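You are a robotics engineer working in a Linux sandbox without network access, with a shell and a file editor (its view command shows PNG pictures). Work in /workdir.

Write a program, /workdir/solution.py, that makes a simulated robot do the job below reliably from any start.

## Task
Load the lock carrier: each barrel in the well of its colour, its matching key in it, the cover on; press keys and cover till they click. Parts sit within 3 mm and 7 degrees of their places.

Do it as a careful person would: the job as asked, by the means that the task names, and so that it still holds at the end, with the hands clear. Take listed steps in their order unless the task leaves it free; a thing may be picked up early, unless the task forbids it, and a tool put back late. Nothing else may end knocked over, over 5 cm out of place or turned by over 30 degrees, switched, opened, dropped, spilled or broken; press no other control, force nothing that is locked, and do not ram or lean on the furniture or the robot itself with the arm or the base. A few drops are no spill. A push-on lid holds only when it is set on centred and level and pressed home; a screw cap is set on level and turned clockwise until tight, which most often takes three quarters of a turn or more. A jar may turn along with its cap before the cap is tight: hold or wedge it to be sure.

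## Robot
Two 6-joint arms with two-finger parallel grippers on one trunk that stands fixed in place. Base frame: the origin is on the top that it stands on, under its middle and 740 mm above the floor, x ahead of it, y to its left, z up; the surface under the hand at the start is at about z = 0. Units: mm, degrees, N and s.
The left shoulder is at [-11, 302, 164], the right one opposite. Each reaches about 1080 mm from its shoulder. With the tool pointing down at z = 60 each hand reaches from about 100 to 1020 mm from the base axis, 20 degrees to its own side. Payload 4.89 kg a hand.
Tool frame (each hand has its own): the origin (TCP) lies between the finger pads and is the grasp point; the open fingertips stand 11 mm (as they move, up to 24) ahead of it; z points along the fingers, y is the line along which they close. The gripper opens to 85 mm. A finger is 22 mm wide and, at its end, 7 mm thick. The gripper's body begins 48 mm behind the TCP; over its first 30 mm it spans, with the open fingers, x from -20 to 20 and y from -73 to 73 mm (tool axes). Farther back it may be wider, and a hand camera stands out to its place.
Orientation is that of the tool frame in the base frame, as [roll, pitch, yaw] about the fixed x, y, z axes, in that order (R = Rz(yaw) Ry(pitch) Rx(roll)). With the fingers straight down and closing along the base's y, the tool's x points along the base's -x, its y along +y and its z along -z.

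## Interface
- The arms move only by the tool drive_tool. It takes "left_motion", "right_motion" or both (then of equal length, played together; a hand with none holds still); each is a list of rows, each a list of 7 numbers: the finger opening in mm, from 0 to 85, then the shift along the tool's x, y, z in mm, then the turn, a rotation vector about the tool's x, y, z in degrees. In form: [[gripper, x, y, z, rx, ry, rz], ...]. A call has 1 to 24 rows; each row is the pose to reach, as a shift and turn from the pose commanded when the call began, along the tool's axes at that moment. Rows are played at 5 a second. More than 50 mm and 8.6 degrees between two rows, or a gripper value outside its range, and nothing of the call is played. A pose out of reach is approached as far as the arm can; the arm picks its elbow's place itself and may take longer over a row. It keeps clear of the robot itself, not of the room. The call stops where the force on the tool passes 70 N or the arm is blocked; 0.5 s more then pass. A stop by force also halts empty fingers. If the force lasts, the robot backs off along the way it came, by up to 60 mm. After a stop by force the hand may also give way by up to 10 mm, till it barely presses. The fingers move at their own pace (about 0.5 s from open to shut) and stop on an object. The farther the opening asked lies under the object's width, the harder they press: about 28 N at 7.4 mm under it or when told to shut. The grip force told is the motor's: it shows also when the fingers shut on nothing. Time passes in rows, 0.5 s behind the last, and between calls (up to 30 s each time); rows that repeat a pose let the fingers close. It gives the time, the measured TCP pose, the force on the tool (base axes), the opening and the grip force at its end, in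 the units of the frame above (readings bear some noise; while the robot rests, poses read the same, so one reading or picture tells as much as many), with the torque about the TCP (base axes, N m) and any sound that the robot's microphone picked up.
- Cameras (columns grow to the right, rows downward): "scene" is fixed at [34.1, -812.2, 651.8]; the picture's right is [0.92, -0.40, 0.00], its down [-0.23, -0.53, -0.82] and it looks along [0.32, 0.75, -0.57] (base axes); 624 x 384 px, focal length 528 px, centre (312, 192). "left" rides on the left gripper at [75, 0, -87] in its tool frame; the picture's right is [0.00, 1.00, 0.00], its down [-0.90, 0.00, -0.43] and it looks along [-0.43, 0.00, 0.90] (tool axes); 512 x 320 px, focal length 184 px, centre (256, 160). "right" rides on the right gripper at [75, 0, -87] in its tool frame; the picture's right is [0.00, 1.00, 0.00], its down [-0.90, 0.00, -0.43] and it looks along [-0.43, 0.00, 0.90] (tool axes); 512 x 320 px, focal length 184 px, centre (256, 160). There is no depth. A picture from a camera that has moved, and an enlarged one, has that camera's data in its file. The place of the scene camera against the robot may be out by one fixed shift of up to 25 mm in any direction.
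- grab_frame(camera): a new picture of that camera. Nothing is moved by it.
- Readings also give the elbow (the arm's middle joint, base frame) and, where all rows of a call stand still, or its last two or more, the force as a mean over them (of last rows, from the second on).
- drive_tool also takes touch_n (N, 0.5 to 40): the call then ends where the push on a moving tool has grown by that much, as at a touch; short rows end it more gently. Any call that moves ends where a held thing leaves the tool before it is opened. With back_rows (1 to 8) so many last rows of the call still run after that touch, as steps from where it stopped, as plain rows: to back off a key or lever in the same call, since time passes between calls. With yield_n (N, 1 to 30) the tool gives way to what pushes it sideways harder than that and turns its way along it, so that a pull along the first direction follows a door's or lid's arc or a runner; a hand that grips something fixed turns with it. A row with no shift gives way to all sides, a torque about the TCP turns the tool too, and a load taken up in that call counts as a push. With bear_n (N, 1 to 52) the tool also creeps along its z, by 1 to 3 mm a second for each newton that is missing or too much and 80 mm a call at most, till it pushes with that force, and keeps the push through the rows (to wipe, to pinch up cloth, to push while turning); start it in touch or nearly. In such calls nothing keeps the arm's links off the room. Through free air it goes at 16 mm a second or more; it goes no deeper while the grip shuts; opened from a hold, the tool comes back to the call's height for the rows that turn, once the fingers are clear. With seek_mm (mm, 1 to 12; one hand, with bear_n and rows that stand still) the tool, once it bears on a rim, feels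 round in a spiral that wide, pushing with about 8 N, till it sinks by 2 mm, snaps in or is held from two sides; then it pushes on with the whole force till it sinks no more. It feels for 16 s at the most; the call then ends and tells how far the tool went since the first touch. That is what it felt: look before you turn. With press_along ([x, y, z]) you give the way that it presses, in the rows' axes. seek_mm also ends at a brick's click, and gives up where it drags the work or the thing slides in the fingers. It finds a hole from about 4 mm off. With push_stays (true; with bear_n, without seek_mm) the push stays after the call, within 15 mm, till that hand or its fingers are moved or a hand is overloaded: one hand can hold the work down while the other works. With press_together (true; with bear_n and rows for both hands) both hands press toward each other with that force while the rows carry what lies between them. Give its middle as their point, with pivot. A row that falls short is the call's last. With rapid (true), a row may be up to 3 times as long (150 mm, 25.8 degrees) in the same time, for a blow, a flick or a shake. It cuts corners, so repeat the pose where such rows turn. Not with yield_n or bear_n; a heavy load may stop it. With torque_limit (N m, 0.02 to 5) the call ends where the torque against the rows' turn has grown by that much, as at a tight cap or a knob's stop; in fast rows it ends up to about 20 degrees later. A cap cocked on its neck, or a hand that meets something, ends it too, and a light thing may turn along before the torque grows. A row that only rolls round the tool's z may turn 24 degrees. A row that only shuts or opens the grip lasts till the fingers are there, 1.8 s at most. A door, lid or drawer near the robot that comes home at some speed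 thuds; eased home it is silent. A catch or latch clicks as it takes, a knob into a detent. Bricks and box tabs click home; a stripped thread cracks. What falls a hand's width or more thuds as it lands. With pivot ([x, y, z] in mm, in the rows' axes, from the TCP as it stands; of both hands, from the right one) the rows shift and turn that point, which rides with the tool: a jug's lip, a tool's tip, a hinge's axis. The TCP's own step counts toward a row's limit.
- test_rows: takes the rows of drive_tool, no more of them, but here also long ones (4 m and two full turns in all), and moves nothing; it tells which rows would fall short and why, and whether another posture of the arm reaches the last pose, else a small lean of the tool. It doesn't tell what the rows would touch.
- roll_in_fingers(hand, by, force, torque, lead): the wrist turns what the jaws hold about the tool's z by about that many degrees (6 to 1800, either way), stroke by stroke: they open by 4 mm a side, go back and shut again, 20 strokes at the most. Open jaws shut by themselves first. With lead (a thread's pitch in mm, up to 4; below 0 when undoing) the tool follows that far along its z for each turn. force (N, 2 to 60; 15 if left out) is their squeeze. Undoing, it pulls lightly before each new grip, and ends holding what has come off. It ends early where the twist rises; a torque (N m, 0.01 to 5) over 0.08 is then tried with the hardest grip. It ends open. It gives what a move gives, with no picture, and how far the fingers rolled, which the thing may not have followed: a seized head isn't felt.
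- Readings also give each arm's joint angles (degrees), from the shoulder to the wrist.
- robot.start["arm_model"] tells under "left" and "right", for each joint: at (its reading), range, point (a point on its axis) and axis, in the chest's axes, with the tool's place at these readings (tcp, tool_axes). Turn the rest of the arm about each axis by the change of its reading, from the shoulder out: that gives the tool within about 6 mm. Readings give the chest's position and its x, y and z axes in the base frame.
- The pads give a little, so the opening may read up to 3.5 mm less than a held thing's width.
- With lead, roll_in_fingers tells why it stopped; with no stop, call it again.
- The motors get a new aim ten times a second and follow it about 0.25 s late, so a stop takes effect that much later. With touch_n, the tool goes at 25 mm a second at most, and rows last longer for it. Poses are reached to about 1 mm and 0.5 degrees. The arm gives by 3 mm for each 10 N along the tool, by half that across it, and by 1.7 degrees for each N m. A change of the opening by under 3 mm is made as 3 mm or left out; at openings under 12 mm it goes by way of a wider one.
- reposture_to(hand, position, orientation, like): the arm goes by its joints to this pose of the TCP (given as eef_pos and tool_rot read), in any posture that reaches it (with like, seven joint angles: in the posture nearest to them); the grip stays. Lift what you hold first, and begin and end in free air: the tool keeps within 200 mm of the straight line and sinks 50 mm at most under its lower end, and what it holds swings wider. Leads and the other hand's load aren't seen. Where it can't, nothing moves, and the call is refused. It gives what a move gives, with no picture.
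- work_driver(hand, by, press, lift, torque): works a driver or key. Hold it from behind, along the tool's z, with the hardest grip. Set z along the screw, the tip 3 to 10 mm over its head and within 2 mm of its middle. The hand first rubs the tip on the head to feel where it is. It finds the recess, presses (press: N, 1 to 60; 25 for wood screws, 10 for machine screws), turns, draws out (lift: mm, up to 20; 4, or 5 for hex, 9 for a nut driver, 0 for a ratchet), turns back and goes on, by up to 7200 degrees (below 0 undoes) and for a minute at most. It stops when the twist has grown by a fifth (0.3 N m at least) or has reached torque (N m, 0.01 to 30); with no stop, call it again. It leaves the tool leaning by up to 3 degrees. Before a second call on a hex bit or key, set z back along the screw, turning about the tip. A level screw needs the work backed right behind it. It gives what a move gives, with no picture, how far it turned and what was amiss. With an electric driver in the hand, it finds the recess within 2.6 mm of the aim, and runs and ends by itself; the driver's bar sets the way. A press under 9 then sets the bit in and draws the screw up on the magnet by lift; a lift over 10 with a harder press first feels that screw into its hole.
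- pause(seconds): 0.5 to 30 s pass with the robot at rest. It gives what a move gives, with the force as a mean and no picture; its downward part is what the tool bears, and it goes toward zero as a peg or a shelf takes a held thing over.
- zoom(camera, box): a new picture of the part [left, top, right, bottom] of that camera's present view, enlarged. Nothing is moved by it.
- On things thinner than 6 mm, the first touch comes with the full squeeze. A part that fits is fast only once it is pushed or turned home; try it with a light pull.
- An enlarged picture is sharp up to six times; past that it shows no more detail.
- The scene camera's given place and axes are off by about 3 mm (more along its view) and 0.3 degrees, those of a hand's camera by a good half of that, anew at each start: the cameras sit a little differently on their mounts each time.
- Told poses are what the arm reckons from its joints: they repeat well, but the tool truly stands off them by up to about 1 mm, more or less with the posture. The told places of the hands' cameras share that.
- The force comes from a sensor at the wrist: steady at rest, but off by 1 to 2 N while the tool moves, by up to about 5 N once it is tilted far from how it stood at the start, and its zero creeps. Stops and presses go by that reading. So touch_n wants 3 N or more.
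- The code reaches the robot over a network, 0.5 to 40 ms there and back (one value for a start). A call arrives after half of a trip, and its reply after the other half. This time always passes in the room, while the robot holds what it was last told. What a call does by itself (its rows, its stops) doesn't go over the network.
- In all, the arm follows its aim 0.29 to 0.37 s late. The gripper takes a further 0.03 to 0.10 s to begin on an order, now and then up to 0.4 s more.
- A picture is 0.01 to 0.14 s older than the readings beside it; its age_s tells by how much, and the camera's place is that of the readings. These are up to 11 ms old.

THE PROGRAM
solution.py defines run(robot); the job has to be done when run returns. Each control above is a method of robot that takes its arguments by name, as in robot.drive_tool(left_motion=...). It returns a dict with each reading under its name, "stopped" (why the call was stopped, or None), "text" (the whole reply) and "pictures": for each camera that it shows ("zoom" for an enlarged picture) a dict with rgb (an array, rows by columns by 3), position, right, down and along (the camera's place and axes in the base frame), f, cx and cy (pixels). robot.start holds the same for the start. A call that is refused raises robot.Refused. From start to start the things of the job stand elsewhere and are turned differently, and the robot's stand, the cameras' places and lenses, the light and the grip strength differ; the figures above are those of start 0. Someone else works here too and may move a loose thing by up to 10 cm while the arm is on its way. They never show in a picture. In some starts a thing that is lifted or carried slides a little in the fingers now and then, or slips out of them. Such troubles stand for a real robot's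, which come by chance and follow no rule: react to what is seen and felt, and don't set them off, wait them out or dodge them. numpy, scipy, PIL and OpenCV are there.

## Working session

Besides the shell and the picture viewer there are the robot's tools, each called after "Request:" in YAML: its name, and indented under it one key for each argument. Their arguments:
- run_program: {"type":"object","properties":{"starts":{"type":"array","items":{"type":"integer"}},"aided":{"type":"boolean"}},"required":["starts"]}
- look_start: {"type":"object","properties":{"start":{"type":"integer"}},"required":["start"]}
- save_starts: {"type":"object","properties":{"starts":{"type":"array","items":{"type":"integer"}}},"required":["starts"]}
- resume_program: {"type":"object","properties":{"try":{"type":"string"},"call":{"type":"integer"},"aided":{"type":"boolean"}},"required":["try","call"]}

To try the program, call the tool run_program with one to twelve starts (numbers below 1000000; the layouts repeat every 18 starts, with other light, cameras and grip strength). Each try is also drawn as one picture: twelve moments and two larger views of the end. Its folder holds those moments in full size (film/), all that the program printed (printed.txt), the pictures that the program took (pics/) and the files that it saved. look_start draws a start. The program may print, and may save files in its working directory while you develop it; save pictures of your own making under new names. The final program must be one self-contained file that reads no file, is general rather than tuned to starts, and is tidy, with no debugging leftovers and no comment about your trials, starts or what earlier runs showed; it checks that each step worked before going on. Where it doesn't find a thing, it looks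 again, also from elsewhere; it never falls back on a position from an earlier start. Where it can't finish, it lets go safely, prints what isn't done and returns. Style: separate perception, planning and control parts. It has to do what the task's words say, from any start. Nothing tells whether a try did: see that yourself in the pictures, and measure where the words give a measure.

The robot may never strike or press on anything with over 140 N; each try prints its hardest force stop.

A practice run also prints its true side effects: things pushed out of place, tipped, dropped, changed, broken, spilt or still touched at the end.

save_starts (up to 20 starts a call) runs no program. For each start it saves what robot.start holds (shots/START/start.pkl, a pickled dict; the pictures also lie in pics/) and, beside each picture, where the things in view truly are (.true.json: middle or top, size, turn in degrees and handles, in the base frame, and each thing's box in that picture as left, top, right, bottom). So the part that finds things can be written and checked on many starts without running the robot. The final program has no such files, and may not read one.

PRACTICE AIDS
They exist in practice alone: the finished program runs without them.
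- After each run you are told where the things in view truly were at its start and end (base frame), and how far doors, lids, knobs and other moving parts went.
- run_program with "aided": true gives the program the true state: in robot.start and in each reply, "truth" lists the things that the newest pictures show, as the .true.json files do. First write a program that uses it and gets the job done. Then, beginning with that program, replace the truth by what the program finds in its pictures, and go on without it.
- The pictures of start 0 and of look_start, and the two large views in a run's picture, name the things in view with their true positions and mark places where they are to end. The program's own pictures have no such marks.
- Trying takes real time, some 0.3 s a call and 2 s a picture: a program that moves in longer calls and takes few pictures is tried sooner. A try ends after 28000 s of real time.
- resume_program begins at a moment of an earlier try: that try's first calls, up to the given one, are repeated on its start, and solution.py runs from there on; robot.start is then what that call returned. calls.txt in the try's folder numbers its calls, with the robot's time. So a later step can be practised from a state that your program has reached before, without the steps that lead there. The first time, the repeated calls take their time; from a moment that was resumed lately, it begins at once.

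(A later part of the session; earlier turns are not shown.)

```bash
cd /workdir; cat src/a_geometry.py src/b_shapes.py src/d_things.py
```

```text
"""Load the lock carrier: barrels into their wells, keys into the barrels, the cover on top.

The file has five parts: geometry, the shapes of the things, perception, planning and control,
followed by the job that ties them together. Lengths are in mm, angles in degrees, forces in N.
A pose is a 4 x 4 matrix in the base frame unless its name says otherwise.
"""
import contextlib
import functools
import itertools
from collections import namedtuple

import cv2
import numpy as np
from scipy import ndimage
from scipy.optimize import least_squares
from scipy.spatial import ConvexHull
from scipy.spatial.transform import Rotation

# ======================================================================================
# Geometry
# ======================================================================================

X, Y, Z = np.eye(3)


def frame(position=(0, 0, 0), rotation=np.eye(3)):
    pose = np.eye(4)
    pose[:3, :3], pose[:3, 3] = rotation, position
    return pose


def shift(x, y, z):
    return frame((x, y, z))


def spin(axis, degrees):
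    return frame(rotation=Rotation.from_rotvec(np.radians(degrees) * np.asarray(axis)).as_matrix())


def nudge(step):
    """The pose of a shift followed by a rotation vector (six numbers)."""
    return frame(step[:3], Rotation.from_rotvec(np.radians(step[3:6])).as_matrix())


def inverse(pose):
    return frame(-pose[:3, :3].T @ pose[:3, 3], pose[:3, :3].T)


def offset(start, end):
    """The six numbers for which start @ nudge(numbers) is end."""
    relative = inverse(start) @ end
    return np.r_[relative[:3, 3], np.degrees(Rotation.from_matrix(relative[:3, :3]).as_rotvec())]


def apart(first, second):
    """The distance and the angle between two poses."""
    step = offset(first, second)
    return np.linalg.norm(step[:3]), np.linalg.norm(step[3:])


def is_near(first, second, distance, angle):
    return np.all(np.array(apart(first, second)) <= (distance, angle))


def carry(pose, points):
    """Points taken from a frame into its parent; a stack of poses gives a stack of points."""
    if pose.ndim == 2:
        return np.asarray(points) @ pose[:3, :3].T + pose[:3, 3]
    return np.asarray(points) @ pose[:, :3, :3].transpose(0, 2, 1) + pose[:, None, :3, 3]


def raised(pose, height):
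    return shift(0, 0, height) @ pose


def unit(vectors):
    return vectors / np.maximum(np.linalg.norm(vectors, axis=-1, keepdims=True), 1e-9)


def dot(first, second):
    return (first * second).sum(-1)


def ramp(values, low, high):
    return np.clip((values - low) / (high - low), 0, 1)


def heading(vector):
    return np.degrees(np.arctan2(vector[1], vector[0]))


def lean(poses):
    """The angle between the z axis of a pose and the upward vertical."""
    return np.degrees(np.arccos(np.clip(poses[..., 2, 2], -1, 1)))


def on_floor(pose):
    """The level pose at z = 0 with the same place and heading."""
    return shift(*pose[:2, 3], 0) @ spin(Z, heading(pose[:3, 0]))


def between(start, end, stride, turn):
    """Poses on the straight way from start (left out) to end, no more than a stride and a turn apart."""
    step, (distance, angle) = offset(start, end), apart(start, end)
    count = int(max(distance / stride, angle / turn)) + 1
    return [start @ nudge(step * k / count) for k in range(1, count + 1)]


def spread_out(places, headings):
    """A level pose for every place and heading."""
    poses = np.tile(np.array([spin(Z, angle) for angle in headings]), (len(places), 1, 1))
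    poses[:, :3, 3] = np.repeat(places, len(headings), axis=0)
    return poses


def grid(*axes):
    return np.array(list(itertools.product(*axes)), float)


# ======================================================================================
# Shapes
# ======================================================================================

COLOURS = ("red", "blue", "green", "yellow", "purple", "white")

BARREL_HEIGHT, SLEEVE_FOOT, KEYWAY_Y = 41.0, 25.0, 8.0
BARREL_ROLL = np.degrees(np.arccos(3.5 / 19.5))
KEY_HEAD, KEY_BLADE = 24.0, 20.0
PLATE_TOP, CARRIER_TOP = 16.0, 34.0
WELL_X = np.arange(-90.0, 91.0, 36.0)
COVER_TOP, HANDLE_TOP = 75.0, 93.0
BOARD_TOP, KEY_SHOULDER, LEAFLET_TOP = 9.0, 30.0, 265.0


class Solid:
    """A convex body."""

    def __init__(self, corners, paint=None):
        self.corners, self.paint = np.asarray(corners, float), paint
        self.hull = ConvexHull(self.corners)
        self.planes = np.unique(self.hull.equations.round(5), axis=0)
        self.low, self.high = self.corners.min(0), self.corners.max(0)

    def moved(self, pose):
        return Solid(carry(pose, self.corners), self.paint)

    def distance(self, points):
        """A lower bound of the distance to the body; negative inside."""
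        return (points @ self.planes[:, :3].T + self.planes[:, 3]).max(-1)

    def top(self, points, margin=0.0):
        """The height of the body, grown sideways by the margin, over or under points; 0 beside it."""
        upward = np.where(np.abs(self.planes[:, 2]) < 1e-4, 1e-6, self.planes[:, 2])
        grown = self.planes[:, 3] - margin * np.hypot(*self.planes[:, :2].T)
        limits = -(points[..., :2] @ self.planes[:, :2].T + grown) / upward
        highest, lowest = limits[..., upward > 0].min(-1), limits[..., upward < 0].max(-1)
        return np.where(highest > lowest, highest, 0.0)

    def hides(self, points, eye, margin=0.0):
        """Which points lie behind the body, grown by the margin, as seen from the eye."""
        at_eye = self.planes[:, :3] @ eye + self.planes[:, 3] - margin
        slope = (points - eye) @ self.planes[:, :3].T
        with np.errstate(divide="ignore", invalid="ignore"):
            crossing = -at_eye / slope
        enters = np.where(slope < 0, crossing, 0).max(-1)
        leaves = np.where(slope >= 0, crossing, 1).min(-1)
        return np.maximum(enters, 0) < np.minimum(leaves, 1)

    def surface(self, spacing):
        """Evenly spread points of the surface, their normals and the area that each stands for."""
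        triangles = self.corners[self.hull.simplices]
        sides = triangles[:, 1:] - triangles[:, :1]
        areas = np.linalg.norm(np.cross(sides[:, 0], sides[:, 1]), axis=1) / 2
        count = int(areas.sum() / spacing ** 2) + 1
        index = np.arange(count) + 0.5
        chosen = np.searchsorted(np.cumsum(areas), index * areas.sum() / count)
        weights = np.outer(index, (0.7548777, 0.5698403)) % 1
        weights = np.where(weights.sum(1, keepdims=True) > 1, 1 - weights, weights)
        points = triangles[chosen, 0] + np.einsum("ij,ijk->ik", weights, sides[chosen])
        return points, self.hull.equations[chosen, :3], np.full(count, areas.sum() / count)

    def edges(self):
        """Each edge as its two ends and the normals of the faces that meet in it."""
        normals = self.hull.equations[:, :3]
        for face, (corners, neighbours) in enumerate(zip(self.hull.simplices, self.hull.neighbors)):
            for k, other in enumerate(neighbours):
                if other > face and normals[face] @ normals[other] < 0.9999:
                    yield (*self.corners[np.delete(corners, k)], normals[face], normals[other])


def box(xs, ys, zs, paint=None):
    return Solid(grid(xs, ys, zs), paint)


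def rounded_box(xs, ys, zs, radius, paint):
    ball = unit(grid(*[(-1, -0.4, 0, 0.4, 1)] * 3))
    ball = ball[np.abs(ball).sum(1) > 0.5]
    middles = grid(*[(low + radius, high - radius) for low, high in (xs, ys, zs)])
    return Solid(np.unique((middles[:, None] + radius * ball).reshape(-1, 3).round(4), axis=0), paint)


def ring(radius, y, sides=32):
    angles = np.arange(sides) * 2 * np.pi / sides
    return np.c_[radius * np.cos(angles), y + radius * np.sin(angles)]


def rectangle(x, y, width, length):
    return np.array([x, y]) + np.array([(-1, -1), (1, -1), (1, 1), (-1, 1)]) * (width / 2, length / 2)


def at_height(outline, z):
    return np.c_[outline, np.full(len(outline), z)]


def prism(outline, low, high, paint=None):
    return Solid(np.r_[at_height(outline, low), at_height(outline, high)], paint)


def skin(solids, spacing):
    """Points all over some solids."""
    return np.concatenate([np.r_[solid.corners, solid.surface(spacing)[0]] for solid in solids])


class Shape:
    """A thing made of convex solids, with flat marks (outline, height, paint) on its upper faces.

    It is kept as painted points of its surface, which serve to find it in a picture, as points
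    along its edges, which serve to measure it, and as plain blocks, which the hands keep clear of.
    """

    def __init__(self, solids, marks=(), spacing=2.0, edge_spacing=1.0, outlined=None):
        self.solids = solids
        self.corners = np.concatenate([solid.corners for solid in solids])
        self.middle = (self.corners.min(0) + self.corners.max(0)) / 2
        self.spacing = spacing
        self.opaque = [solid for solid in solids if solid.paint != "glass"]
        self.blocks = [solid if len(solid.planes) <= 6 else box(*zip(solid.low, solid.high)) for solid in solids]
        self.skin = skin(self.blocks, 3 * spacing)
        self._sample_surface(marks, spacing)
        self._sample_edges(solids if outlined is None else outlined, marks, edge_spacing)
        self.probes = np.r_[self.corners[(grid(*[(-1, 0, 1)] * 3) @ self.corners.T).argmax(1)], self.points[:100]]

    def _buried(self, points, paint=None):
        return np.any([solid.distance(points) < -0.01 for solid in self.solids if paint in (None, solid.paint)], axis=0)

    def _sample_surface(self, marks, spacing):
        samples = [solid.surface(spacing * (1 if solid in self.opaque else 4)) for solid in self.solids]
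        points, normals, areas = (np.concatenate(part) for part in zip(*samples))
        paints = np.repeat([solid.paint for solid in self.solids], [len(s[0]) for s in samples]).astype(object)
        for outline, z, paint in marks:
            paints[prism(outline, z - 0.1, z + 0.1).distance(points) < 0] = paint
        bare = ~self._buried(points + 0.3 * normals)
        order = np.random.default_rng(0).permutation(np.flatnonzero(bare))
        self.points, self.normals, self.areas, self.paints = (a[order] for a in (points, normals, areas, paints))

    def _sample_edges(self, solids, marks, spacing):
        edges = [(*edge, edge[2] @ edge[3] < 0.6, solid.paint) for solid in solids for edge in solid.edges()]
        for outline, z, _ in marks:
            corners = at_height(outline, z)
            edges += [(a, b, Z, Z, True, None) for a, b in zip(corners, np.roll(corners, 1, axis=0))]
        rows = [np.zeros((0, 13))]
        for a, b, first, second, sharp, paint in edges:
            count = max(1, round(np.linalg.norm(b - a) / spacing))
            points = a + np.outer((np.arange(count) + 0.5) / count, b - a)
            lost = self._buried(points + 0.15 * unit(first + second))
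            if paint and sharp:
                lost |= self._buried(points + 0.15 * (first - second), paint)
                lost |= self._buried(points + 0.15 * (second - first), paint)
            rows.append(np.c_[points, np.tile(np.r_[unit(b - a), first, second, sharp], (count, 1))][~lost])
        rows = np.concatenate(rows)
        self.edge_points, self.edge_tangents = rows[:, :3], rows[:, 3:6]
        self.edge_normals, self.edge_sharp = rows[:, 6:12].reshape(-1, 2, 3), rows[:, 12] > 0

    def visible_edges(self, eye):
        """The edge points that show from an eye in the shape's frame: creases and the outline."""
        facing = np.einsum("ijk,ik->ij", self.edge_normals, eye - self.edge_points) > 0
        shown = np.flatnonzero(np.where(self.edge_sharp, facing.any(1), facing[:, 0] != facing[:, 1]))
        for solid in self.opaque:
            shown = shown[~solid.hides(self.edge_points[shown], eye, -0.05)]
        return shown

    def resting(self, rotation):
        """The shape turned like this, with its middle over the origin and its foot at z = 0."""
        middle = carry(rotation, self.middle)
        return shift(-middle[0], -middle[1], -carry(rotation, self.corners)[:, 2].min()) @ rotation


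def barrel_shape():
    """Origin in the middle of the foot, the round end with the keyway toward +y."""
    def profile(less):
        return ring(8.5 - less, KEYWAY_Y), np.r_[ring(5 - less / 2, -11.5 + less / 2, 16), rectangle(0, 0, 10 - less, 8)]
    solids = [prism(outline, 0, SLEEVE_FOOT, "brass") for outline in profile(0)]
    solids += [prism(outline, SLEEVE_FOOT, BARREL_HEIGHT, "own") for outline in profile(0.2)]
    marks = [(ring(6.6, KEYWAY_Y), BARREL_HEIGHT, "brass"), (rectangle(0, KEYWAY_Y, 5.65, 11.1), BARREL_HEIGHT, "hole")]
    return Shape(solids, marks, spacing=1.8)


def key_shape():
    """Origin at the shoulder, the blade toward -z, the flat sides facing along x."""
    blade = np.r_[grid((-1.25, 1.25), (-4, 4), (0, 3 - KEY_BLADE)), grid((-1.25, 1.25), (-1.8, 1.8), [-KEY_BLADE])]
    return Shape([rounded_box((-3.5, 3.5), (-11, 11), (0, KEY_HEAD), 3.0, "own"), Solid(blade, "steel")], spacing=1.4)


def well_labels(x):
    """The outlines and heights of the coloured labels beside a well."""
    return [(rectangle(x, y, 26.1, 5.6), CARRIER_TOP) for y in (-21, 21)] + [(rectangle(x, -36, 26.1, 14.5), PLATE_TOP)]


def carrier_shape():
    """Origin in the middle of the foot, the wells in a row along x, their wide ends toward +y."""
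    plate = box((-124.6, 124.6), (-44.8, 44.8), (0, PLATE_TOP), "dark")
    block = box((-113, 113), (-24, 24), (PLATE_TOP, CARRIER_TOP), "dark")
    marks = [(*label, "label") for x in WELL_X for label in well_labels(x)]
    return Shape([plate, block], marks, spacing=3.0, edge_spacing=2.5, outlined=[])


def cover_shape():
    """Origin in the middle of the open rim. Only the handle is opaque."""
    handle = rounded_box((-35, 35), (-7, 7), (COVER_TOP, HANDLE_TOP), 3.0, "own")
    shell = box((-117, 117), (-28, 28), (0, COVER_TOP), "glass")
    return Shape([handle, shell], spacing=2.5, edge_spacing=1.5, outlined=[handle])


def board_shape():
    """The barrels' board, with its dark mat. Origin in the middle of the foot."""
    mat = (rectangle(0, 0, 180, 240), BOARD_TOP, "dark")
    return Shape([box((-95, 95), (-125, 125), (0, BOARD_TOP), "wood")], [mat], spacing=6.0, edge_spacing=4.0, outlined=[])


def leaflet_sheet(height):
    """The leaflet on its stand, up to a height. Origin in the middle of its front foot, leaning back toward +x."""
    back = height * np.tan(np.radians(30))
    return Solid(np.r_[grid((0, 35), (-210, 210), [0]), grid((back, back + 35), (-210, 210), [height])], "print")


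BARREL, KEY, CARRIER, COVER = barrel_shape(), key_shape(), carrier_shape(), cover_shape()
BOARD = board_shape()
LEAFLET = Shape([leaflet_sheet(LEAFLET_TOP)], spacing=10.0, outlined=[])
LEAFLET_FOOT = Shape([leaflet_sheet(35), box((-30, 30), (-260, 260), (-1, 0), "table")], spacing=5.0, outlined=[])
KEY_SOCKET = Shape([box((-22.5, 22.5), (-28.5, 28.5), (-KEY_SHOULDER, 0), "wood"),
                    box((-33, 33), (-39, 39), (-KEY_SHOULDER, BOARD_TOP - KEY_SHOULDER), "wood")], spacing=8.0, outlined=[])
< truncated lines 342-429 >
...self.leaflet = None
        self.sockets = {}
        self.things = [Thing(kind, colour) for kind in (BARRELS, KEYS) for colour in COLOURS] + [Thing(COVERS, "maroon")]

    def seats(self, thing):
        """The poses in which a thing is home."""
        if thing.kind is COVERS:
            seat = raised(self.carrier, PLATE_TOP)
        else:
            above_barrel = (KEYWAY_Y, PLATE_TOP + BARREL_HEIGHT) if thing.kind is KEYS else (0, PLATE_TOP)
            seat = self.carrier @ shift(self.wells[thing.colour], *above_barrel)
        return np.array([seat] if thing.kind is BARRELS else [seat, seat @ spin(Z, 180)])

    def move_carrier(self, pose):
        for thing in self.things:
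            if thing.seated:
                thing.pose = pose @ inverse(self.carrier) @ thing.pose
        self.carrier = pose

    def place(self, thing, fit):
        thing.merit, thing.pose = fit
        if in_socket(thing, fit.pose):
            self._note_socket(thing, raised(on_floor(fit.pose), KEY_SHOULDER))

    def _note_socket(self, key, socket):
        """Keep a key's socket. If that was surely elsewhere before, the whole block has been moved."""
        before = self.sockets.get(key.colour)
        if before is not None and key.merit > SURE_FIT:
            socket = min(socket, socket @ spin(Z, 180), key=lambda option: apart(option, before)[1])
            if 8 < apart(socket, before)[0] < 130:
                self.sockets = {colour: socket @ inverse(before) @ pose for colour, pose in self.sockets.items()}
                for other in self.things:
                    if other is not key and other.pose is not None and in_socket(other, other.pose):
                        other.pose = socket @ inverse(before) @ other.pose
        if key.merit > SURE_FIT or before is None:
            self.sockets[key.colour] = socket

    def seat_near(self, thing, pose):
        """The seat that is nearest to a pose."""
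        return min(self.seats(thing), key=lambda seat: apart(seat, pose)[1])

    def sits(self, thing, rise):
        """Whether a thing is in its seat, or no more than so much above it."""
        step = offset(self.seat_near(thing, thing.pose), thing.pose)
        return np.hypot(*step[:2]) < 3 and -3 < step[2] < rise and np.linalg.norm(step[3:]) < 7

    def supports(self):
        """The shapes and poses of what things can rest on, apart from the table."""
        supports = [(CARRIER, self.carrier), (BOARD, self.board)] + [(KEY_SOCKET, pose) for pose in self.sockets.values()]
        return [(shape, pose) for shape, pose in supports if pose is not None]

    def others(self, thing=None):
        """The shapes and poses of the other things."""
        others = [(other.shape, other.pose) for other in self.things if other is not thing] + [(LEAFLET, self.leaflet)]
        return [(shape, pose) for shape, pose in others if pose is not None]

    def screens(self, thing, pose):
        """The shapes and poses of what can hide a thing at a pose."""
        socket = [(KEY_SOCKET, raised(on_floor(pose), KEY_SHOULDER))] if in_socket(thing, pose) else []
        return self.others(thing) + [(shape, raised(place, -2.0)) for shape, place in self.supports() + socket]

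    def solids(self, thing=None):
        """Everything that is in the way, apart from one thing."""
        return blocks_of(self.supports() + self.others(thing))

    def ground(self, points, margin=0.0):
        """The height of the table or of the supports, grown by a margin, under points."""
        return surface(blocks_of(self.supports()), points, margin).round()

    def bears(self, shape, poses):
        """Which poses have their foot on the surface that is there, give or take some mm sideways."""
        points = carry(poses, shape.probes)
        feet = points[..., 2].min(1)
        unsure = (self.board is None) & (np.abs(feet - BOARD_TOP) < 1)
        return unsure | np.any([np.abs(self.ground(points, margin).max(1) - feet) < 2.5 for margin in (-14, -4, 4)], axis=0)

    def admits(self, thing, pose):
        """Whether a thing can be at a pose without reaching into what it rests on or beside."""
        solids = blocks_of([support for support in self.supports() if support[0] is not KEY_SOCKET or not in_socket(thing, pose)])
        return all(solid.distance(carry(pose, thing.shape.probes)).min() > -2.5 for solid in solids)

    def explains(self, view, pixel, colour, enough):
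        """Whether a pixel of a colour shows something that is known well enough."""
        known = [(thing.shape, thing.pose) for thing in self.things if thing.pose is not None
                 and (thing.seated or thing.merit >= enough if thing.colour == colour else not thing.seated)]
        return view.hidden(view.meet([pixel], 0.0), known + ([] if self.leaflet is None else [(LEAFLET, self.leaflet)]), 3.0)[0]

    def fixtures(self, colour):
        """The corners of what has a colour on the carrier: its labels, its lettering and the things that are home."""
        if colour not in self.wells:
            return []
        bodies = [at_height(*label) for label in well_labels(self.wells[colour])]
        bodies += [grid((-105, 105), [-24], (PLATE_TOP + 4, CARRIER_TOP - 4))] if colour == "white" else []
        return [carry(self.carrier, corners) for corners in bodies] + [
            carry(thing.pose, solid.corners) for thing in self.things if thing.seated and thing.colour == colour
            for solid in thing.shape.solids if solid.paint == "own"]


def refit(view, thing, guess, spread, others=(), pivot=None, alone=True):
    """The fit of a thing near a guess. Its merit, from 0 to 1, goes by the thing's colour and by its edges.

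    Where the thing is alone, more of its colour round about counts against the fit.
    """
    pose, support = measure(view, thing.shape, guess, spread, pivot, others=others)
    shown, right, around = own_areas(view, thing.shape, thing.colour, pose)
    return Fit(right / max(shown + alone * max(around - right, 0), 60.0) * (0.2 + 0.8 * support), pose)


def best_fit(view, thing, fits):
    """The fit that is good in itself and explains much of the picture."""
    if not fits:
        return Fit(0.0, None)
    scores = paint_score(view, thing.shape, thing.colour, np.array([fit.pose for fit in fits]))
    return fits[np.argmax([fit.merit * max(score, 1.0) for fit, score in zip(fits, scores)])]


def fit_resting(view, thing, pixels, scene):
    """The best fit of a thing that rests on level ground with its coloured part at one of the pixels."""
    shape, kind = thing.shape, thing.kind
    rests = [raised(rest, height) for rest in kind.rests for height in (0, BOARD_TOP, PLATE_TOP, KEY_SHOULDER, CARRIER_TOP)]
    guesses = np.concatenate([guesses_at(view, pixel, kind.anchor, rests, 20) for pixel in pixels])
    guesses = [guesses[scene.bears(shape, guesses)]]
    guesses += [guesses_at(view, pixel, kind.anchor, [KEY_IN_BOARD], 20) for pixel in pixels if kind is KEYS]
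    guesses = np.concatenate(guesses)
    spread = (6, 6, 0, 0, 0, 6) if kind is COVERS else (3, 3, 0, 0, 0, 9)
    poses = best_guesses(view, shape, thing.colour, guesses, 7, spread)[:2 if kind is COVERS else 4] if len(guesses) else []
    poses = [improve(view, shape, thing.colour, pose, (1, 1, 0, 0, 0, 3), count=None) for pose in poses]
    fits = [refit(view, thing, pose, RESTING_SPREAD, scene.screens(thing, pose)) for pose in [*poses, thing.pose] if pose is not None]
    return best_fit(view, thing, [fit for fit in fits if scene.admits(thing, fit.pose)])


def settle(view, thing, poses, solids):
    """Poses slid along their lines of sight till they touch what is under them."""
    poses, anchors = poses.copy(), carry(poses, [thing.kind.anchor])[:, 0]
    rays = unit(view.position - anchors)
    for share in (1.0, 0.7, 0.5, 0.0):
        points = carry(poses, thing.shape.probes)
        sunk = (surface(solids, points, -1.0) - points[..., 2]).max(1, keepdims=True)
        poses[:, :3, 3] += sunk * (share * rays / np.maximum(rays[:, 2:], 0.3) if share else Z)
    return poses


def is_propped(shape, pose, solids):
    """Whether a pose is borne by the table and the solids widely enough not to topple."""
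    points = carry(pose, shape.points)
    feet = points[np.min([points[:, 2], *(solid.distance(points) for solid in solids)], axis=0) < 3.0, :2].astype(np.float32)
    return (len(feet) > 2 and np.hypot(*np.ptp(feet, axis=0)) > 12
            and cv2.pointPolygonTest(cv2.convexHull(feet), carry(pose, shape.middle)[:2].tolist(), True) > -5)


def fit_tumbled(view, thing, pixels, scene):
    """The best fit of a thing that lies anyhow, as after a fall, with its coloured part at the first pixel."""
    shape, colour, solids = thing.shape, thing.colour, scene.solids(thing)
    guesses = ANY_TURNS.copy()
    guesses[:, :3, 3] = view.meet(pixels[0], 30.0) - carry(guesses, [thing.kind.anchor])[:, 0]
    poses = best_guesses(view, shape, colour, settle(view, thing, guesses, solids), 6, (2, 2, 0, 9, 9, 9))[:4]
    poses = [improve(view, shape, colour, pose, (1, 1, 0, 4, 4, 4), count=1500) for pose in settle(view, thing, poses, solids)]
    fits = [refit(view, thing, pose, TUMBLED_SPREAD, scene.screens(thing, pose)) for pose in settle(view, thing, np.array(poses), solids)]
    return best_fit(view, thing, [fit for fit in fits if is_propped(shape, fit.pose, solids)])


def recognise(view, thing, pixels, scene):
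    """The best fit of a thing whose coloured part is at one of the pixels. Level rests go first."""
    if not pixels:
        return Fit(0.0, None)
    resting = fit_resting(view, thing, pixels, scene)
    if resting.merit > FINE_FIT:
        return resting
    merit, pose = fit_tumbled(view, thing, pixels, scene)
    return Fit(merit - 0.1, pose) if merit - 0.1 > resting.merit else resting


def fit_seated(view, thing, scene):
    """The best fit of a thing in its seat, be it home or not."""
    seat = scene.seats(thing)[0]
    fits = [refit(view, thing, raised(seat, rise), SEATED_SPREAD, scene.screens(thing, seat), seat, False) for rise in (0, 4.5, 9)]
    return max(fits, key=lambda fit: fit.merit - 0.01 * abs(fit.pose[2, 3] - seat[2, 3]))


def fit_held(view, thing, held):
    """The fit of a thing between the fingers, and whether it has slid from where it was held.

    It is taken to have slid down or swung between the pads only if that fits clearly better.
    """
    guess, pivot = view.tool @ held, view.tool @ shift(0, 0, 15)
    still = refit(view, thing, guess, HELD_SPREAD, pivot=pivot, alone=False)
    if still.merit > FINE_FIT:
        return still, False
    down = unit(-view.tool[2, :3] * (1, 0, 1))
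    steps = np.array([np.r_[far * down, 0, swing, twist] for far, swing, twist
                      in grid(np.arange(0, 13, 1.5), range(-90, 91, 5), (-12, 0, 12))])
    guesses = np.array([pivot @ nudge(step) @ inverse(pivot) @ guess for step in steps])
    likely = np.exp(-((steps / (40, 1, 40, 1, 300, 80)) ** 2).sum(1))
    best = np.argsort(-paint_score(view, thing.shape, thing.colour, guesses, 700) * likely)[:6]
    slid = best_fit(view, thing, [refit(view, thing, guesses[k], SLID_SPREAD, pivot=pivot, alone=False) for k in best])
    return (slid, True) if slid.merit > 1.15 * still.merit + 0.06 else (still, False)


def is_gone(view, thing, scene):
    """Whether a view shows that a thing is not where it was."""
    anchor = carry(thing.pose, [thing.kind.anchor])
    shown, _, around = own_areas(view, thing.shape, thing.colour, thing.pose)
    return (shown * view.scale(anchor[0]) ** 2 > 90 and around < 0.2 * shown
            and not view.hidden(anchor, scene.others(thing), 4.0)[0])


def search_carrier(view, others=()):
    """The carrier's pose in a view that shows most of it, or None."""
    guesses = [guesses_at(view, pixel, (x, y, z), [np.eye(4)], 6)
               for colour in COLOURS[:5] for pixel in view.blobs(colour, CARRIER_TOP, 60, 700)[:4]
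               for x in WELL_X for y, z in ((21, CARRIER_TOP), (-36, PLATE_TOP))]
    if not guesses:
        return None
    guesses = np.concatenate(guesses)
    best = guesses[np.argsort(-paint_score(view, CARRIER, None, guesses, 700))[:4]]
    trials = np.array([improve(view, CARRIER, None, pose @ turn, (4, 4, 0, 0, 0, 3), count=2000)
                       for pose in best for turn in (np.eye(4), spin(Z, 180))])
    return follow_carrier(view, trials[paint_score(view, CARRIER, None, trials).argmax()], others)


def follow_carrier(view, guess, others):
    """The carrier's exact pose if it is within a few mm of the guess, or None."""
    spread = (5, 5, 0.5, 0.1, 0.1, 3) if view.eye.calibrated else (5, 5, 3, 0.4, 0.4, 3)
    pose, support = measure(view, CARRIER, guess, spread, expected=on_floor(guess), reaches=(2.5, 1.2, 0.6), others=others)
    return on_floor(pose) if support > 0.55 else None


def read_wells(view, carrier):
    """The x of each colour's well in the carrier's frame, from the marks beside the wells, or None."""
    likeness = []
    for x in WELL_X:
        rows, columns, seen = view.lookup(carry(carrier, grid(x + np.arange(-9, 10, 3), (-21, 21), [CARRIER_TOP])))
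        likeness.append([view.paint(colour)[rows, columns][seen].sum() / max(seen.sum(), 4) for colour in COLOURS])
    wells = np.argmax(likeness, axis=0)
    if len(set(wells)) < len(COLOURS) or np.max(likeness, axis=0).min() < 0.3:
        return None
    return dict(zip(COLOURS, WELL_X[wells]))


def search_board(view, carrier):
    """The pose of the barrels' board in a wide view, or None."""
    places = grid(np.arange(160, 500, 25), np.arange(-400, 401, 25), [0])
    guesses = spread_out(places[np.linalg.norm(places - carrier[:3, 3], axis=1) > 130], range(0, 180, 15))
    pose = best_guesses(view, BOARD, None, guesses, 2, (10, 10, 0, 0, 0, 6))[0]
    pose = measure(view, BOARD, pose, (9, 9, 1, 0.2, 0.2, 4), reaches=(6, 3))[0]
    area, share = paint_share(view, BOARD, "dark", pose)
    return on_floor(pose) if area > 20000 and share > 0.6 else None


def leaflet_shows(view, pose):
    """Whether the leaflet's foot is seen at a pose; None where too little of that is in view."""
    (area, printed), (_, bare) = (paint_share(view, LEAFLET_FOOT, paint, pose) for paint in ("print", "table"))
    return None if area < 4000 else printed > 0.72 and bare > 0.6


def search_leaflet(view):
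    """The leaflet's pose in a wide view, or None."""
    guesses = spread_out(grid(np.arange(340, 620, 14), np.arange(-360, 300, 40), [0]), range(-42, 43, 7))
    pose = best_guesses(view, LEAFLET_FOOT, None, guesses, 3, (6, 25, 0, 0, 0, 3), count=900)[0]
    slid = np.array([pose @ shift(0, y, 0) for y in range(-240, 241, 8)])
    pose = improve(view, LEAFLET_FOOT, None, slid[paint_score(view, LEAFLET_FOOT, None, slid).argmax()],
                   (2, 6, 0, 0, 0, 1), count=None)
    return on_floor(pose) if leaflet_shows(view, pose) else None
```

```bash
cd /workdir; cat src/e_arm.py src/f_plan.py
```

```text
# ======================================================================================
# Planning: the arms
# ======================================================================================

UPPER_ARM, FOREARM, WRIST_LINK, WRIST_OFFSET, TOOL_LENGTH = 425.0, 392.2, 100.0, 134.0, 242.0
HAND_RODS = [((0, 0, -200), (0, 0, -110), 40), ((0, -40, -60), (0, 40, -60), 35),
             ((0, -25, 5), (0, 25, 5), 22), ((50, 0, -115), (81, 0, -99), 20)]
TRUNK = [(np.array([0, 0, 0.0]), np.array([0, 0, 110.0]), 42), (np.array([-15, 0, 120.0]), np.array([-190, 0, 760.0]), 14)]
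BENCH = box((690, 1500), (-1500, 1500), (0, 600))
ROBOT_MARGIN = 22.0
CRUISING_HEIGHTS = (92, 125, 170, 230, 290)
OUTWARD = np.array([0, 0.6, -1.0, -0.4, 0, 0])
DOWN = spin(Y, 180)


class Linkage:
    """The kinematics of an arm with its elbow up. All methods take and give stacks.

    The six angles (radians) are the heading of the arm, the shoulder, the elbow, the wrist's bend
    in the arm's plane, its bend out of that plane and its roll.
    """

    def __init__(self, model, chest):
        self.base = np.add(model["point"][0], chest)
        self.inward = -np.sign(self.base[1])
        heading_range, shoulder, _, elbow, bend, _, roll = model["range"]
        limits = np.array([heading_range, shoulder, elbow, bend, (-72, 72), roll]) + (3, -3)
        self.low, self.high = np.radians(limits).T

    @staticmethod
    def _plane(angle):
        ahead = np.stack([np.cos(angle), np.sin(angle), np.zeros_like(angle)], -1)
        return ahead, np.cross(Z, ahead)

    def angles(self, tools):
        """The angles that reach tool poses, and whether they are within the joints' ranges."""
        forward = tools[:, :3, 2]
        wrist = tools[:, :3, 3] - TOOL_LENGTH * forward - self.base
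        aside = self.inward * WRIST_OFFSET / np.maximum(np.hypot(wrist[:, 0], wrist[:, 1]), WRIST_OFFSET)
        turn = np.arctan2(wrist[:, 1], wrist[:, 0]) - np.arcsin(aside)
        ahead, across = self._plane(turn)
        link = unit(np.cross(forward, across))
        out, up = dot(wrist - WRIST_LINK * link, ahead), (wrist - WRIST_LINK * link)[:, 2]
        cosine = (out ** 2 + up ** 2 - UPPER_ARM ** 2 - FOREARM ** 2) / (2 * UPPER_ARM * FOREARM)
        elbow = np.arccos(np.clip(cosine, -1, 1))
        shoulder = np.arctan2(out, up) - np.arctan2(FOREARM * np.sin(elbow), UPPER_ARM + FOREARM * np.cos(elbow))
        bend = shoulder + elbow + np.arctan2(link[:, 2], dot(link, ahead))
        roll = np.arctan2(dot(np.cross(-link, tools[:, :3, 0]), forward), dot(-link, tools[:, :3, 0]))
        angles = np.stack([turn, shoulder, elbow, bend, np.arcsin(np.clip(dot(forward, across), -1, 1)), roll], -1)
        within = ((angles > self.low) & (angles < self.high)).all(-1)
        return angles, within & (cosine < 0.96) & (np.abs(aside) < 0.9)

    def _chain(self, angles):
        turn, shoulder, elbow, bend, swing, roll = angles.T[..., None]
        ahead, across = self._plane(turn[:, 0])
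        at_elbow = self.base + UPPER_ARM * (np.sin(shoulder) * ahead + np.cos(shoulder) * Z)
        at_wrist = at_elbow + FOREARM * (np.sin(shoulder + elbow) * ahead + np.cos(shoulder + elbow) * Z)
        link = np.cos(bend - shoulder - elbow) * ahead + np.sin(bend - shoulder - elbow) * Z
        forward = np.cos(swing) * np.cross(across, link) + np.sin(swing) * across
        sideways = -np.cos(roll) * link - np.sin(roll) * np.cross(forward, link)
        return at_elbow, at_wrist, self.inward * WRIST_OFFSET * across, link, forward, sideways

    def tools(self, angles):
        _, at_wrist, aside, link, forward, sideways = self._chain(angles)
        tools = np.tile(np.eye(4), (len(angles), 1, 1))
        tools[:, :3, 0], tools[:, :3, 1], tools[:, :3, 2] = sideways, np.cross(forward, sideways), forward
        tools[:, :3, 3] = at_wrist + aside + WRIST_LINK * link + TOOL_LENGTH * forward
        return tools

    def rods(self, angles):
        """Rods (from, to, radius) for the foot, the shoulder, the upper arm, the forearm, the wrist and the hand."""
        at_elbow, at_wrist, aside, link, forward, _ = self._chain(angles)
        base, centre = np.broadcast_to(self.base, aside.shape), at_wrist + aside + WRIST_LINK * link
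        tools = self.tools(angles)
        return [(base * (1, 1, 0), base, 70), (base, base + 1.1 * aside, 66), (base + aside, at_elbow + aside, 54),
                (at_elbow, at_wrist, 44), (at_wrist, at_wrist + aside, 46), (at_wrist + aside - 25 * link, centre, 44),
                (centre - 25 * forward, centre + 60 * forward, 44),
                *[(*carry(tools, ends).transpose(1, 0, 2), radius) for *ends, radius in HAND_RODS]]


def rod_gap(points, rod):
    """The least distance from each stack of points to a rod."""
    start, end, radius = rod
    along, relative = (end - start)[..., None, :], points - start[..., None, :]
    share = np.clip(dot(relative, along) / dot(along, along), 0, 1)
    return np.linalg.norm(relative - share[..., None] * along, axis=-1).min(-1) - radius


@functools.lru_cache(None)
def hand_skin(opening):
    fingers = finger_solids(opening)
    return np.r_[skin(fingers[:4], 5.0), skin(fingers[4:] + HAND_BODY, 13.0)]


class Room:
    """The space that an arm has: between the things, the trunk and the other arm."""

    def __init__(self, linkage, solids, other_arm):
        self.linkage, self.solids, self.rods = linkage, solids + [BENCH], TRUNK + other_arm

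    def _gaps(self, points, solids, far):
        low, high = points.min(1), points.max(1)
        gaps = np.full((len(points), len(solids)), far)
        for k, solid in enumerate(solids):
            near = ((low < solid.high + far) & (high > solid.low - far)).all(1)
            if near.any():
                gaps[near, k] = np.minimum(solid.distance(points[near]).min(1), far)
        return gaps

    def gaps(self, poses, points, far=20.0):
        """For each pose: how near the points that ride on it come to each solid, up to so far."""
        return self._gaps(carry(poses, points), self.solids, far)

    def reaches(self, tools, load=None):
        """Which tool poses the arm reaches while it, and the load's points, stay clear of the robot."""
        angles, clear = self.linkage.angles(tools)
        rods = self.linkage.rods(angles[clear])
        good = np.ones(clear.sum(), bool)
        for k, (start, end, radius) in enumerate(rods[2:], 2):
            points = start[:, None] + np.linspace(0, 1, 12 if k < 4 else 4)[:, None] * (end - start)[:, None]
            for rod in self.rods + (rods[:3] if k > 3 else []):
                good &= rod_gap(points, rod) > radius + ROBOT_MARGIN
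            if 2 < k < 7:
                good &= self._gaps(points, self.solids, radius + 21.0).min(1) > radius + 20
                good &= points[..., 2].min(1) > radius + 20
        if load is not None:
            for rod in self.rods + rods[:4]:
                good &= rod_gap(carry(tools[clear], load[::6]), rod) > ROBOT_MARGIN
        clear[clear] = good
        return clear

    def passes(self, tools, points, margin):
        """Which tool poses keep the points off the solids and the table."""
        return (self.gaps(tools, points).min(1) > margin) & (carry(tools, points)[..., 2].min(1) > margin)

    def route(self, start, goal, opening, load=None):
        """Tool poses that lead up from start, across and down to goal, or None."""
        points = hand_skin(round(opening)) if load is None else np.r_[hand_skin(round(opening)), load]
        for height in CRUISING_HEIGHTS:
            first, last = (hoisted(pose, points, height) for pose in (start, goal))
            ends, reached = self.linkage.angles(np.array([first, last]))
            lowest = self.gaps(np.array([first, last]), points).min()
            if not reached[1] or lowest < 1.5:
                continue
            for bulge in (0.0, 0.3, 0.6):
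                share = np.linspace(0, 1, int(np.abs(ends[1] - ends[0]).max() / 0.04) + 3)[1:, None]
                angles = ends[0] + share * (ends[1] - ends[0]) + bulge * np.sin(np.pi * share) * OUTWARD
                across = self.linkage.tools(angles)
                if self.passes(across, points, min(15.0, lowest - 1)).all() and self.reaches(across[1:], load).all():
                    return [first, *across, goal]
        return None


def hoisted(tool, points, height):
    """The tool raised, if need be, till none of its points is below a height."""
    return raised(tool, max(0.0, height - carry(tool, points)[:, 2].min()))


def swept(shape, held):
    """Points, in the tool frame, of the space that a held thing takes even if it swings between the pads."""
    return np.concatenate([carry(spin(Y, angle) @ held, shape.skin[::3]) for angle in (-45, 0, 45)])


# ======================================================================================
# Planning: grasps
# ======================================================================================

# A way to hold a thing, in its own frame: the line along which the fingers close, a line across that, the middle
# between the pads, the width, points of the two faces, the lowest z for the fingertips, and a cost.
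Pinch = namedtuple("Pinch", "axis across middle width faces lowest cost")
# Tool poses in the frame of a thing that hold it by one pinch, the opening to come with, and their costs.
Grasps = namedtuple("Grasps", "width opening tools costs")
# How much wider than the thing the fingers open, how far the hand keeps from others, and how it may dodge them.
Care = namedtuple("Care", "play margin dodges")

ROOMY = Care(14.0, 3.0, [(0, 0, 0)])
CRAMPED = Care(6.0, 0.7, grid((0, -7, 7), [0], (0, -4)))
REACH_PAST, FLOOR_GAP, LEAVING_PLAY, LOOK_BACK = 7.0, 1.2, 7.0, 75.0


def barrel_pinch(angle, height, lowest, cost):
    axis = carry(spin(Z, angle), X)
    ends = [max(KEYWAY_Y * Y + 8.5 * outward, -11.5 * Y + 5 * outward, key=outward.dot) for outward in (axis, -axis)]
    faces = [end + np.outer(np.arange(BARREL_HEIGHT), Z) for end in ends]
    return Pinch(axis, Z, np.mean(ends, axis=0) + height * Z, axis @ (ends[0] - ends[1]), faces, lowest, cost)


def flat_pinch(axis, across, middle, size, lowest, cost):
    """The size is that between the faces, then that of a face at right angles to and along the line across."""
    width, breadth, height = size
    face = grid(np.linspace(-breadth, breadth, 9) / 2, np.linspace(-height, height, 13) / 2) @ (np.cross(across, axis), across)
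    return Pinch(axis, across, np.array(middle, float), width, [middle + face + side * axis * width / 2 for side in (1, -1)],
                 lowest, cost)


PINCHES = {
    "barrel": [barrel_pinch(0, 32, 24.5, 0), barrel_pinch(90, 32, 24.5, 3), barrel_pinch(0, 24, 6, 2),
               barrel_pinch(BARREL_ROLL, 24, 6, 3), barrel_pinch(-BARREL_ROLL, 24, 6, 3),
               flat_pinch(Z, Y, (0, 3, BARREL_HEIGHT / 2), (BARREL_HEIGHT, 10, 26), -np.inf, 6)],
    "key": [flat_pinch(Y, Z, (0, 0, 13), (22, 3, 18), 4, 0), flat_pinch(X, Z, (0, 0, 13), (7, 18, 18), 5, 6)],
    "cover": [flat_pinch(Y, Z, (0, 0, 84), (14, 20, 12), COVER_TOP + 1.5, 0),
              flat_pinch(X, Z, (0, 0, 84), (70, 8, 12), COVER_TOP + 1.5, 3)]}
# How far the tool may lean against a thing's own axis to put it home.
HOMING_LEAN = {"barrel": 37, "key": 67, "cover": 20}


def opening_for(width, play):
    return min(85, round(width + play))


def backed(tools, distance):
    return tools @ shift(0, 0, -distance)


def hold(tool, pinch):
    """The length (mm) over which the pads touch, on the side where it is shorter."""
    lengths = []
    for face in pinch.faces:
        across, _, along = carry(inverse(tool), face).T
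        touched = (np.abs(across) < 10.5) & (np.abs(along - fingertip(pinch.width) + 19) < 18.5)
        lengths.append(np.hypot(np.ptp(across[touched]), np.ptp(along[touched])) if touched.any() else 0.0)
    return min(lengths)


def grasps_of(thing, pose, pinch, care):
    """The grasps from above that a pinch gives on a thing at a pose."""
    tip, foot = fingertip(pinch.width), carry(pose, thing.shape.corners)[:, 2].min()
    tips = grid((-11, 11), (-pinch.width / 2 - 7.5, pinch.width / 2 + 7.5), [tip])
    opening, tools, costs = opening_for(pinch.width, care.play), [], []
    for axis, tilt, dodge in itertools.product((pinch.axis, -pinch.axis), range(-180, 180, 15), care.dodges):
        tool = frame(pinch.middle, np.c_[np.cross(pinch.across, axis), axis, -pinch.across]) @ spin(Y, tilt)
        if lean(pose @ tool) < 100:
            continue
        tool = hoisted(tool @ frame(dodge) @ shift(0, 0, REACH_PAST - tip), tips, pinch.lowest)
        tool = inverse(pose) @ hoisted(pose @ tool, tips, foot + FLOOR_GAP)
        length = hold(tool, pinch)
        if length > 2.5 and min(solid.distance(carry(tool, hand_skin(opening))).min() for solid in thing.shape.blocks) > 0.5:
            tools.append(tool)
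            costs.append(pinch.cost + 20 / length + np.linalg.norm(dodge) / 5)
    return Grasps(pinch.width, opening, np.reshape(tools, (-1, 4, 4)), np.array(costs))


def sight_costs(hand, tools):
    """What it costs that the camera looks at the TCP from a low angle."""
    upward = unit(tools[:, :3, :3] @ hand.eye.mount[:3, 3])[:, 2]
    return np.maximum(np.degrees(np.arccos(upward)) - 55, 0) / 6


def stance_costs(room, tools, width, opening, margin):
    """What it costs to take or leave a thing at tool poses; infinite where the arm can't."""
    costs = ((180 - lean(tools)) / 30) ** 2
    for poses in (tools, backed(tools, LOOK_BACK), raised(tools, 90)):
        live = np.flatnonzero(np.isfinite(costs))
        costs[live[~room.reaches(poses[live])]] = np.inf
    stances = [(backed(tools, back), opening) for back in (0, 15, 40, LOOK_BACK)]
    for poses, gap in stances + [(raised(tools, up), round(width)) for up in (0, 20, 50)]:
        live = np.flatnonzero(np.isfinite(costs))
        gaps = room.gaps(raised(poses[live], margin), hand_skin(gap))
        free = (gaps.min(1) > margin) & (carry(poses[live], hand_skin(gap))[..., 2].min(1) > 0)
        costs[live] += np.where(free, (np.maximum(12 - gaps, 0) ** 2).sum(1) / 90, np.inf)
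    return costs


# ======================================================================================
# Planning: moves
# ======================================================================================

# A hand comes with an opening, takes a thing of some width by a grasp (the tool in the thing's frame)
# and brings it to a goal: home, or a spot on the table.
Move = namedtuple("Move", "cost hand width opening grasp goal home")


def travel_costs(linkage, first, second):
    return 0.4 * np.abs(linkage.angles(first)[0] - linkage.angles(second)[0]).max(1)


def alike(tools, tool):
    """Which tool poses are much the same as one."""
    gaps = np.abs(tools - tool)
    return (gaps[:, :3, :3].max((1, 2)) < 0.16) & (gaps.max((1, 2)) < 15)


def failure_costs(hand, tools):
    return 3.0 * sum(alike(tools, failed) for failed in hand.failures)


class Planner:
    """Chooses the hand, the grasp and the goal for the next move of a thing."""

    def __init__(self, scene, hands):
        self.scene, self.hands = scene, hands

    def room(self, hand, thing=None):
        """The space of a hand while the other rests, without the thing that it handles."""
        other, = (other for other in self.hands if other is not hand)
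        return Room(hand.linkage, self.scene.solids(thing), other.linkage.rods(other.linkage.angles(other.rest[None])[0]))

    def viewpoints(self, hand, point, distance, slant, facing):
        """Tool poses whose camera sees a point from a distance, those nearest to a heading first.

        The slant is the angle between the line of sight and the tool's z axis.
        """
        room, camera = self.room(hand), hand.eye.mount[:3, 3] + distance * carry(spin(Y, -slant), Z)
        turns = sorted(itertools.product(range(-60, 61, 15), (10, 25, -5)), key=lambda turn: abs(turn[0]) + 2 * abs(turn[1] - 11))
        tools = np.array([frame(point) @ spin(Z, facing + yaw) @ DOWN @ spin(Y, pitch) @ frame(-camera) for yaw, pitch in turns])
        tools = tools[room.reaches(tools)]
        return tools[room.passes(tools, hand_skin(85), 18.0)]

    def picks(self, thing, pose, care):
        """For each hand and pinch: the grasps that the hand can take on a thing at a pose."""
        options = [grasps_of(thing, pose, pinch, care) for pinch in PINCHES[thing.kind.name]]
        picks = []
        for hand in self.hands:
            room = self.room(hand, thing)
            for width, opening, grasps, costs in options:
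                tools = pose @ grasps
                costs = costs + stance_costs(room, tools, width, opening, care.margin) + sight_costs(hand, tools)
                costs += travel_costs(hand.linkage, tools, hand.tool[None]) + failure_costs(hand, tools)
                costs += 2.0 * (not hand.working) - 1.5 * alike(backed(tools, LOOK_BACK), hand.tool)
                picks.append((hand, room, Grasps(width, opening, grasps[np.isfinite(costs)], costs[np.isfinite(costs)])))
        return picks

    def moves(self, thing, pose, picks, goals, home, margin):
        """The moves of a thing from a pose to any of the goals, the cheapest first."""
        moves = []
        for hand, room, (width, opening, grasps, costs) in picks:
            for grasp, cost in zip(grasps, costs):
                if home and lean(grasp) < 180 - HOMING_LEAN[thing.kind.name]:
                    continue
                tools = goals @ grasp
                totals = cost + stance_costs(room, tools, width, opening_for(width, LEAVING_PLAY), margin)
                totals += travel_costs(hand.linkage, tools, (pose @ grasp)[None]) + failure_costs(hand, tools)
                totals += sight_costs(hand, tools) if home else np.linalg.norm(goals[:, :2, 3] - pose[:2, 3], axis=1) / 150
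                moves += [Move(total, hand, width, opening, grasp, goal, home) for total, goal in zip(totals, goals) if total < np.inf]
        return sorted(moves, key=lambda move: move.cost)

    def spots(self, thing, rest, count=90):
        """Poses of a thing on open, level ground, spread over the middle of the table."""
        shape, scene = thing.shape, self.scene
        poses = spread_out(grid(np.arange(210, 451, 30), np.arange(-390, 391, 30), [0]), range(0, 360, 30)) @ rest
        points = carry(poses, shape.skin[::5])
        heights = scene.ground(points, 12).max(1)
        core = 0.7 * points + 0.3 * points.mean(1, keepdims=True)
        poses[:, 2, 3] += heights
        poses = poses[(heights <= BOARD_TOP) & (scene.ground(core, -8).min(1) == heights)]
        tall = Room(None, [solid for solid in scene.solids(thing) if solid.high[2] > BOARD_TOP + 2], [])
        poses = poses[tall.gaps(poses, shape.skin[::5], 40.0).min(1) > 30]
        order = np.linalg.norm(poses[:, :2, 3] - (320, 0), axis=1) + np.random.default_rng(2).uniform(0, 400, len(poses))
        return poses[np.argsort(order)[:count]]

    def set_downs(self, thing, pose, picks):
        """For each way to set a thing down (upright, as it is, on its side): the moves to open spots."""
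        rests = [thing.kind.rests[0], thing.shape.resting(frame(rotation=pose[:3, :3])), *thing.kind.rests[1:2]]
        return (self.moves(thing, pose, picks, self.spots(thing, rest), False, 4.0) for rest in rests)

    def search(self, thing, pose, stops, care=ROOMY):
        """The first move on a way home with at most so many stops on the table, or None."""
        picks = self.picks(thing, pose, care)
        for move in self.moves(thing, pose, picks, self.scene.seats(thing), True, 1.0):
            return move
        options = list(self.set_downs(thing, pose, picks)) if stops else []
        for further, moves in itertools.product(range(stops), options):
            for move in moves[:2 if further else 15]:
                if self.search(thing, move.goal, further):
                    return move
        return None

    def plan(self, thing):
        """The next move of a thing: home if that can be, else to a spot where it can be taken anew; or None."""
        return self.search(thing, thing.pose, 2) or self.search(thing, thing.pose, 2, CRAMPED)

    def _holding(self, hand, move):
        """The load of a hand, its pose, and the one grasp that the hand has on it."""
        grasps = Grasps(move.width, move.opening, inverse(hand.held)[None], [0.0])
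        return hand.load, hand.tool @ hand.held, [(hand, self.room(hand, hand.load), grasps)]

    def aside(self, hand, move):
        """A move that sets the load of a hand down on an open spot, or None."""
        return next((moves[0] for moves in self.set_downs(*self._holding(hand, move)) if moves), None)

    def onward(self, hand, move):
        """A move kept up for the load as it lies in the fingers now, else one that sets it aside; or None."""
        goals = self.scene.seats(hand.load) if move.home else move.goal[None]
        moves = self.moves(*self._holding(hand, move), goals, move.home, 0.0)
        return moves[0] if moves else self.aside(hand, move)
```

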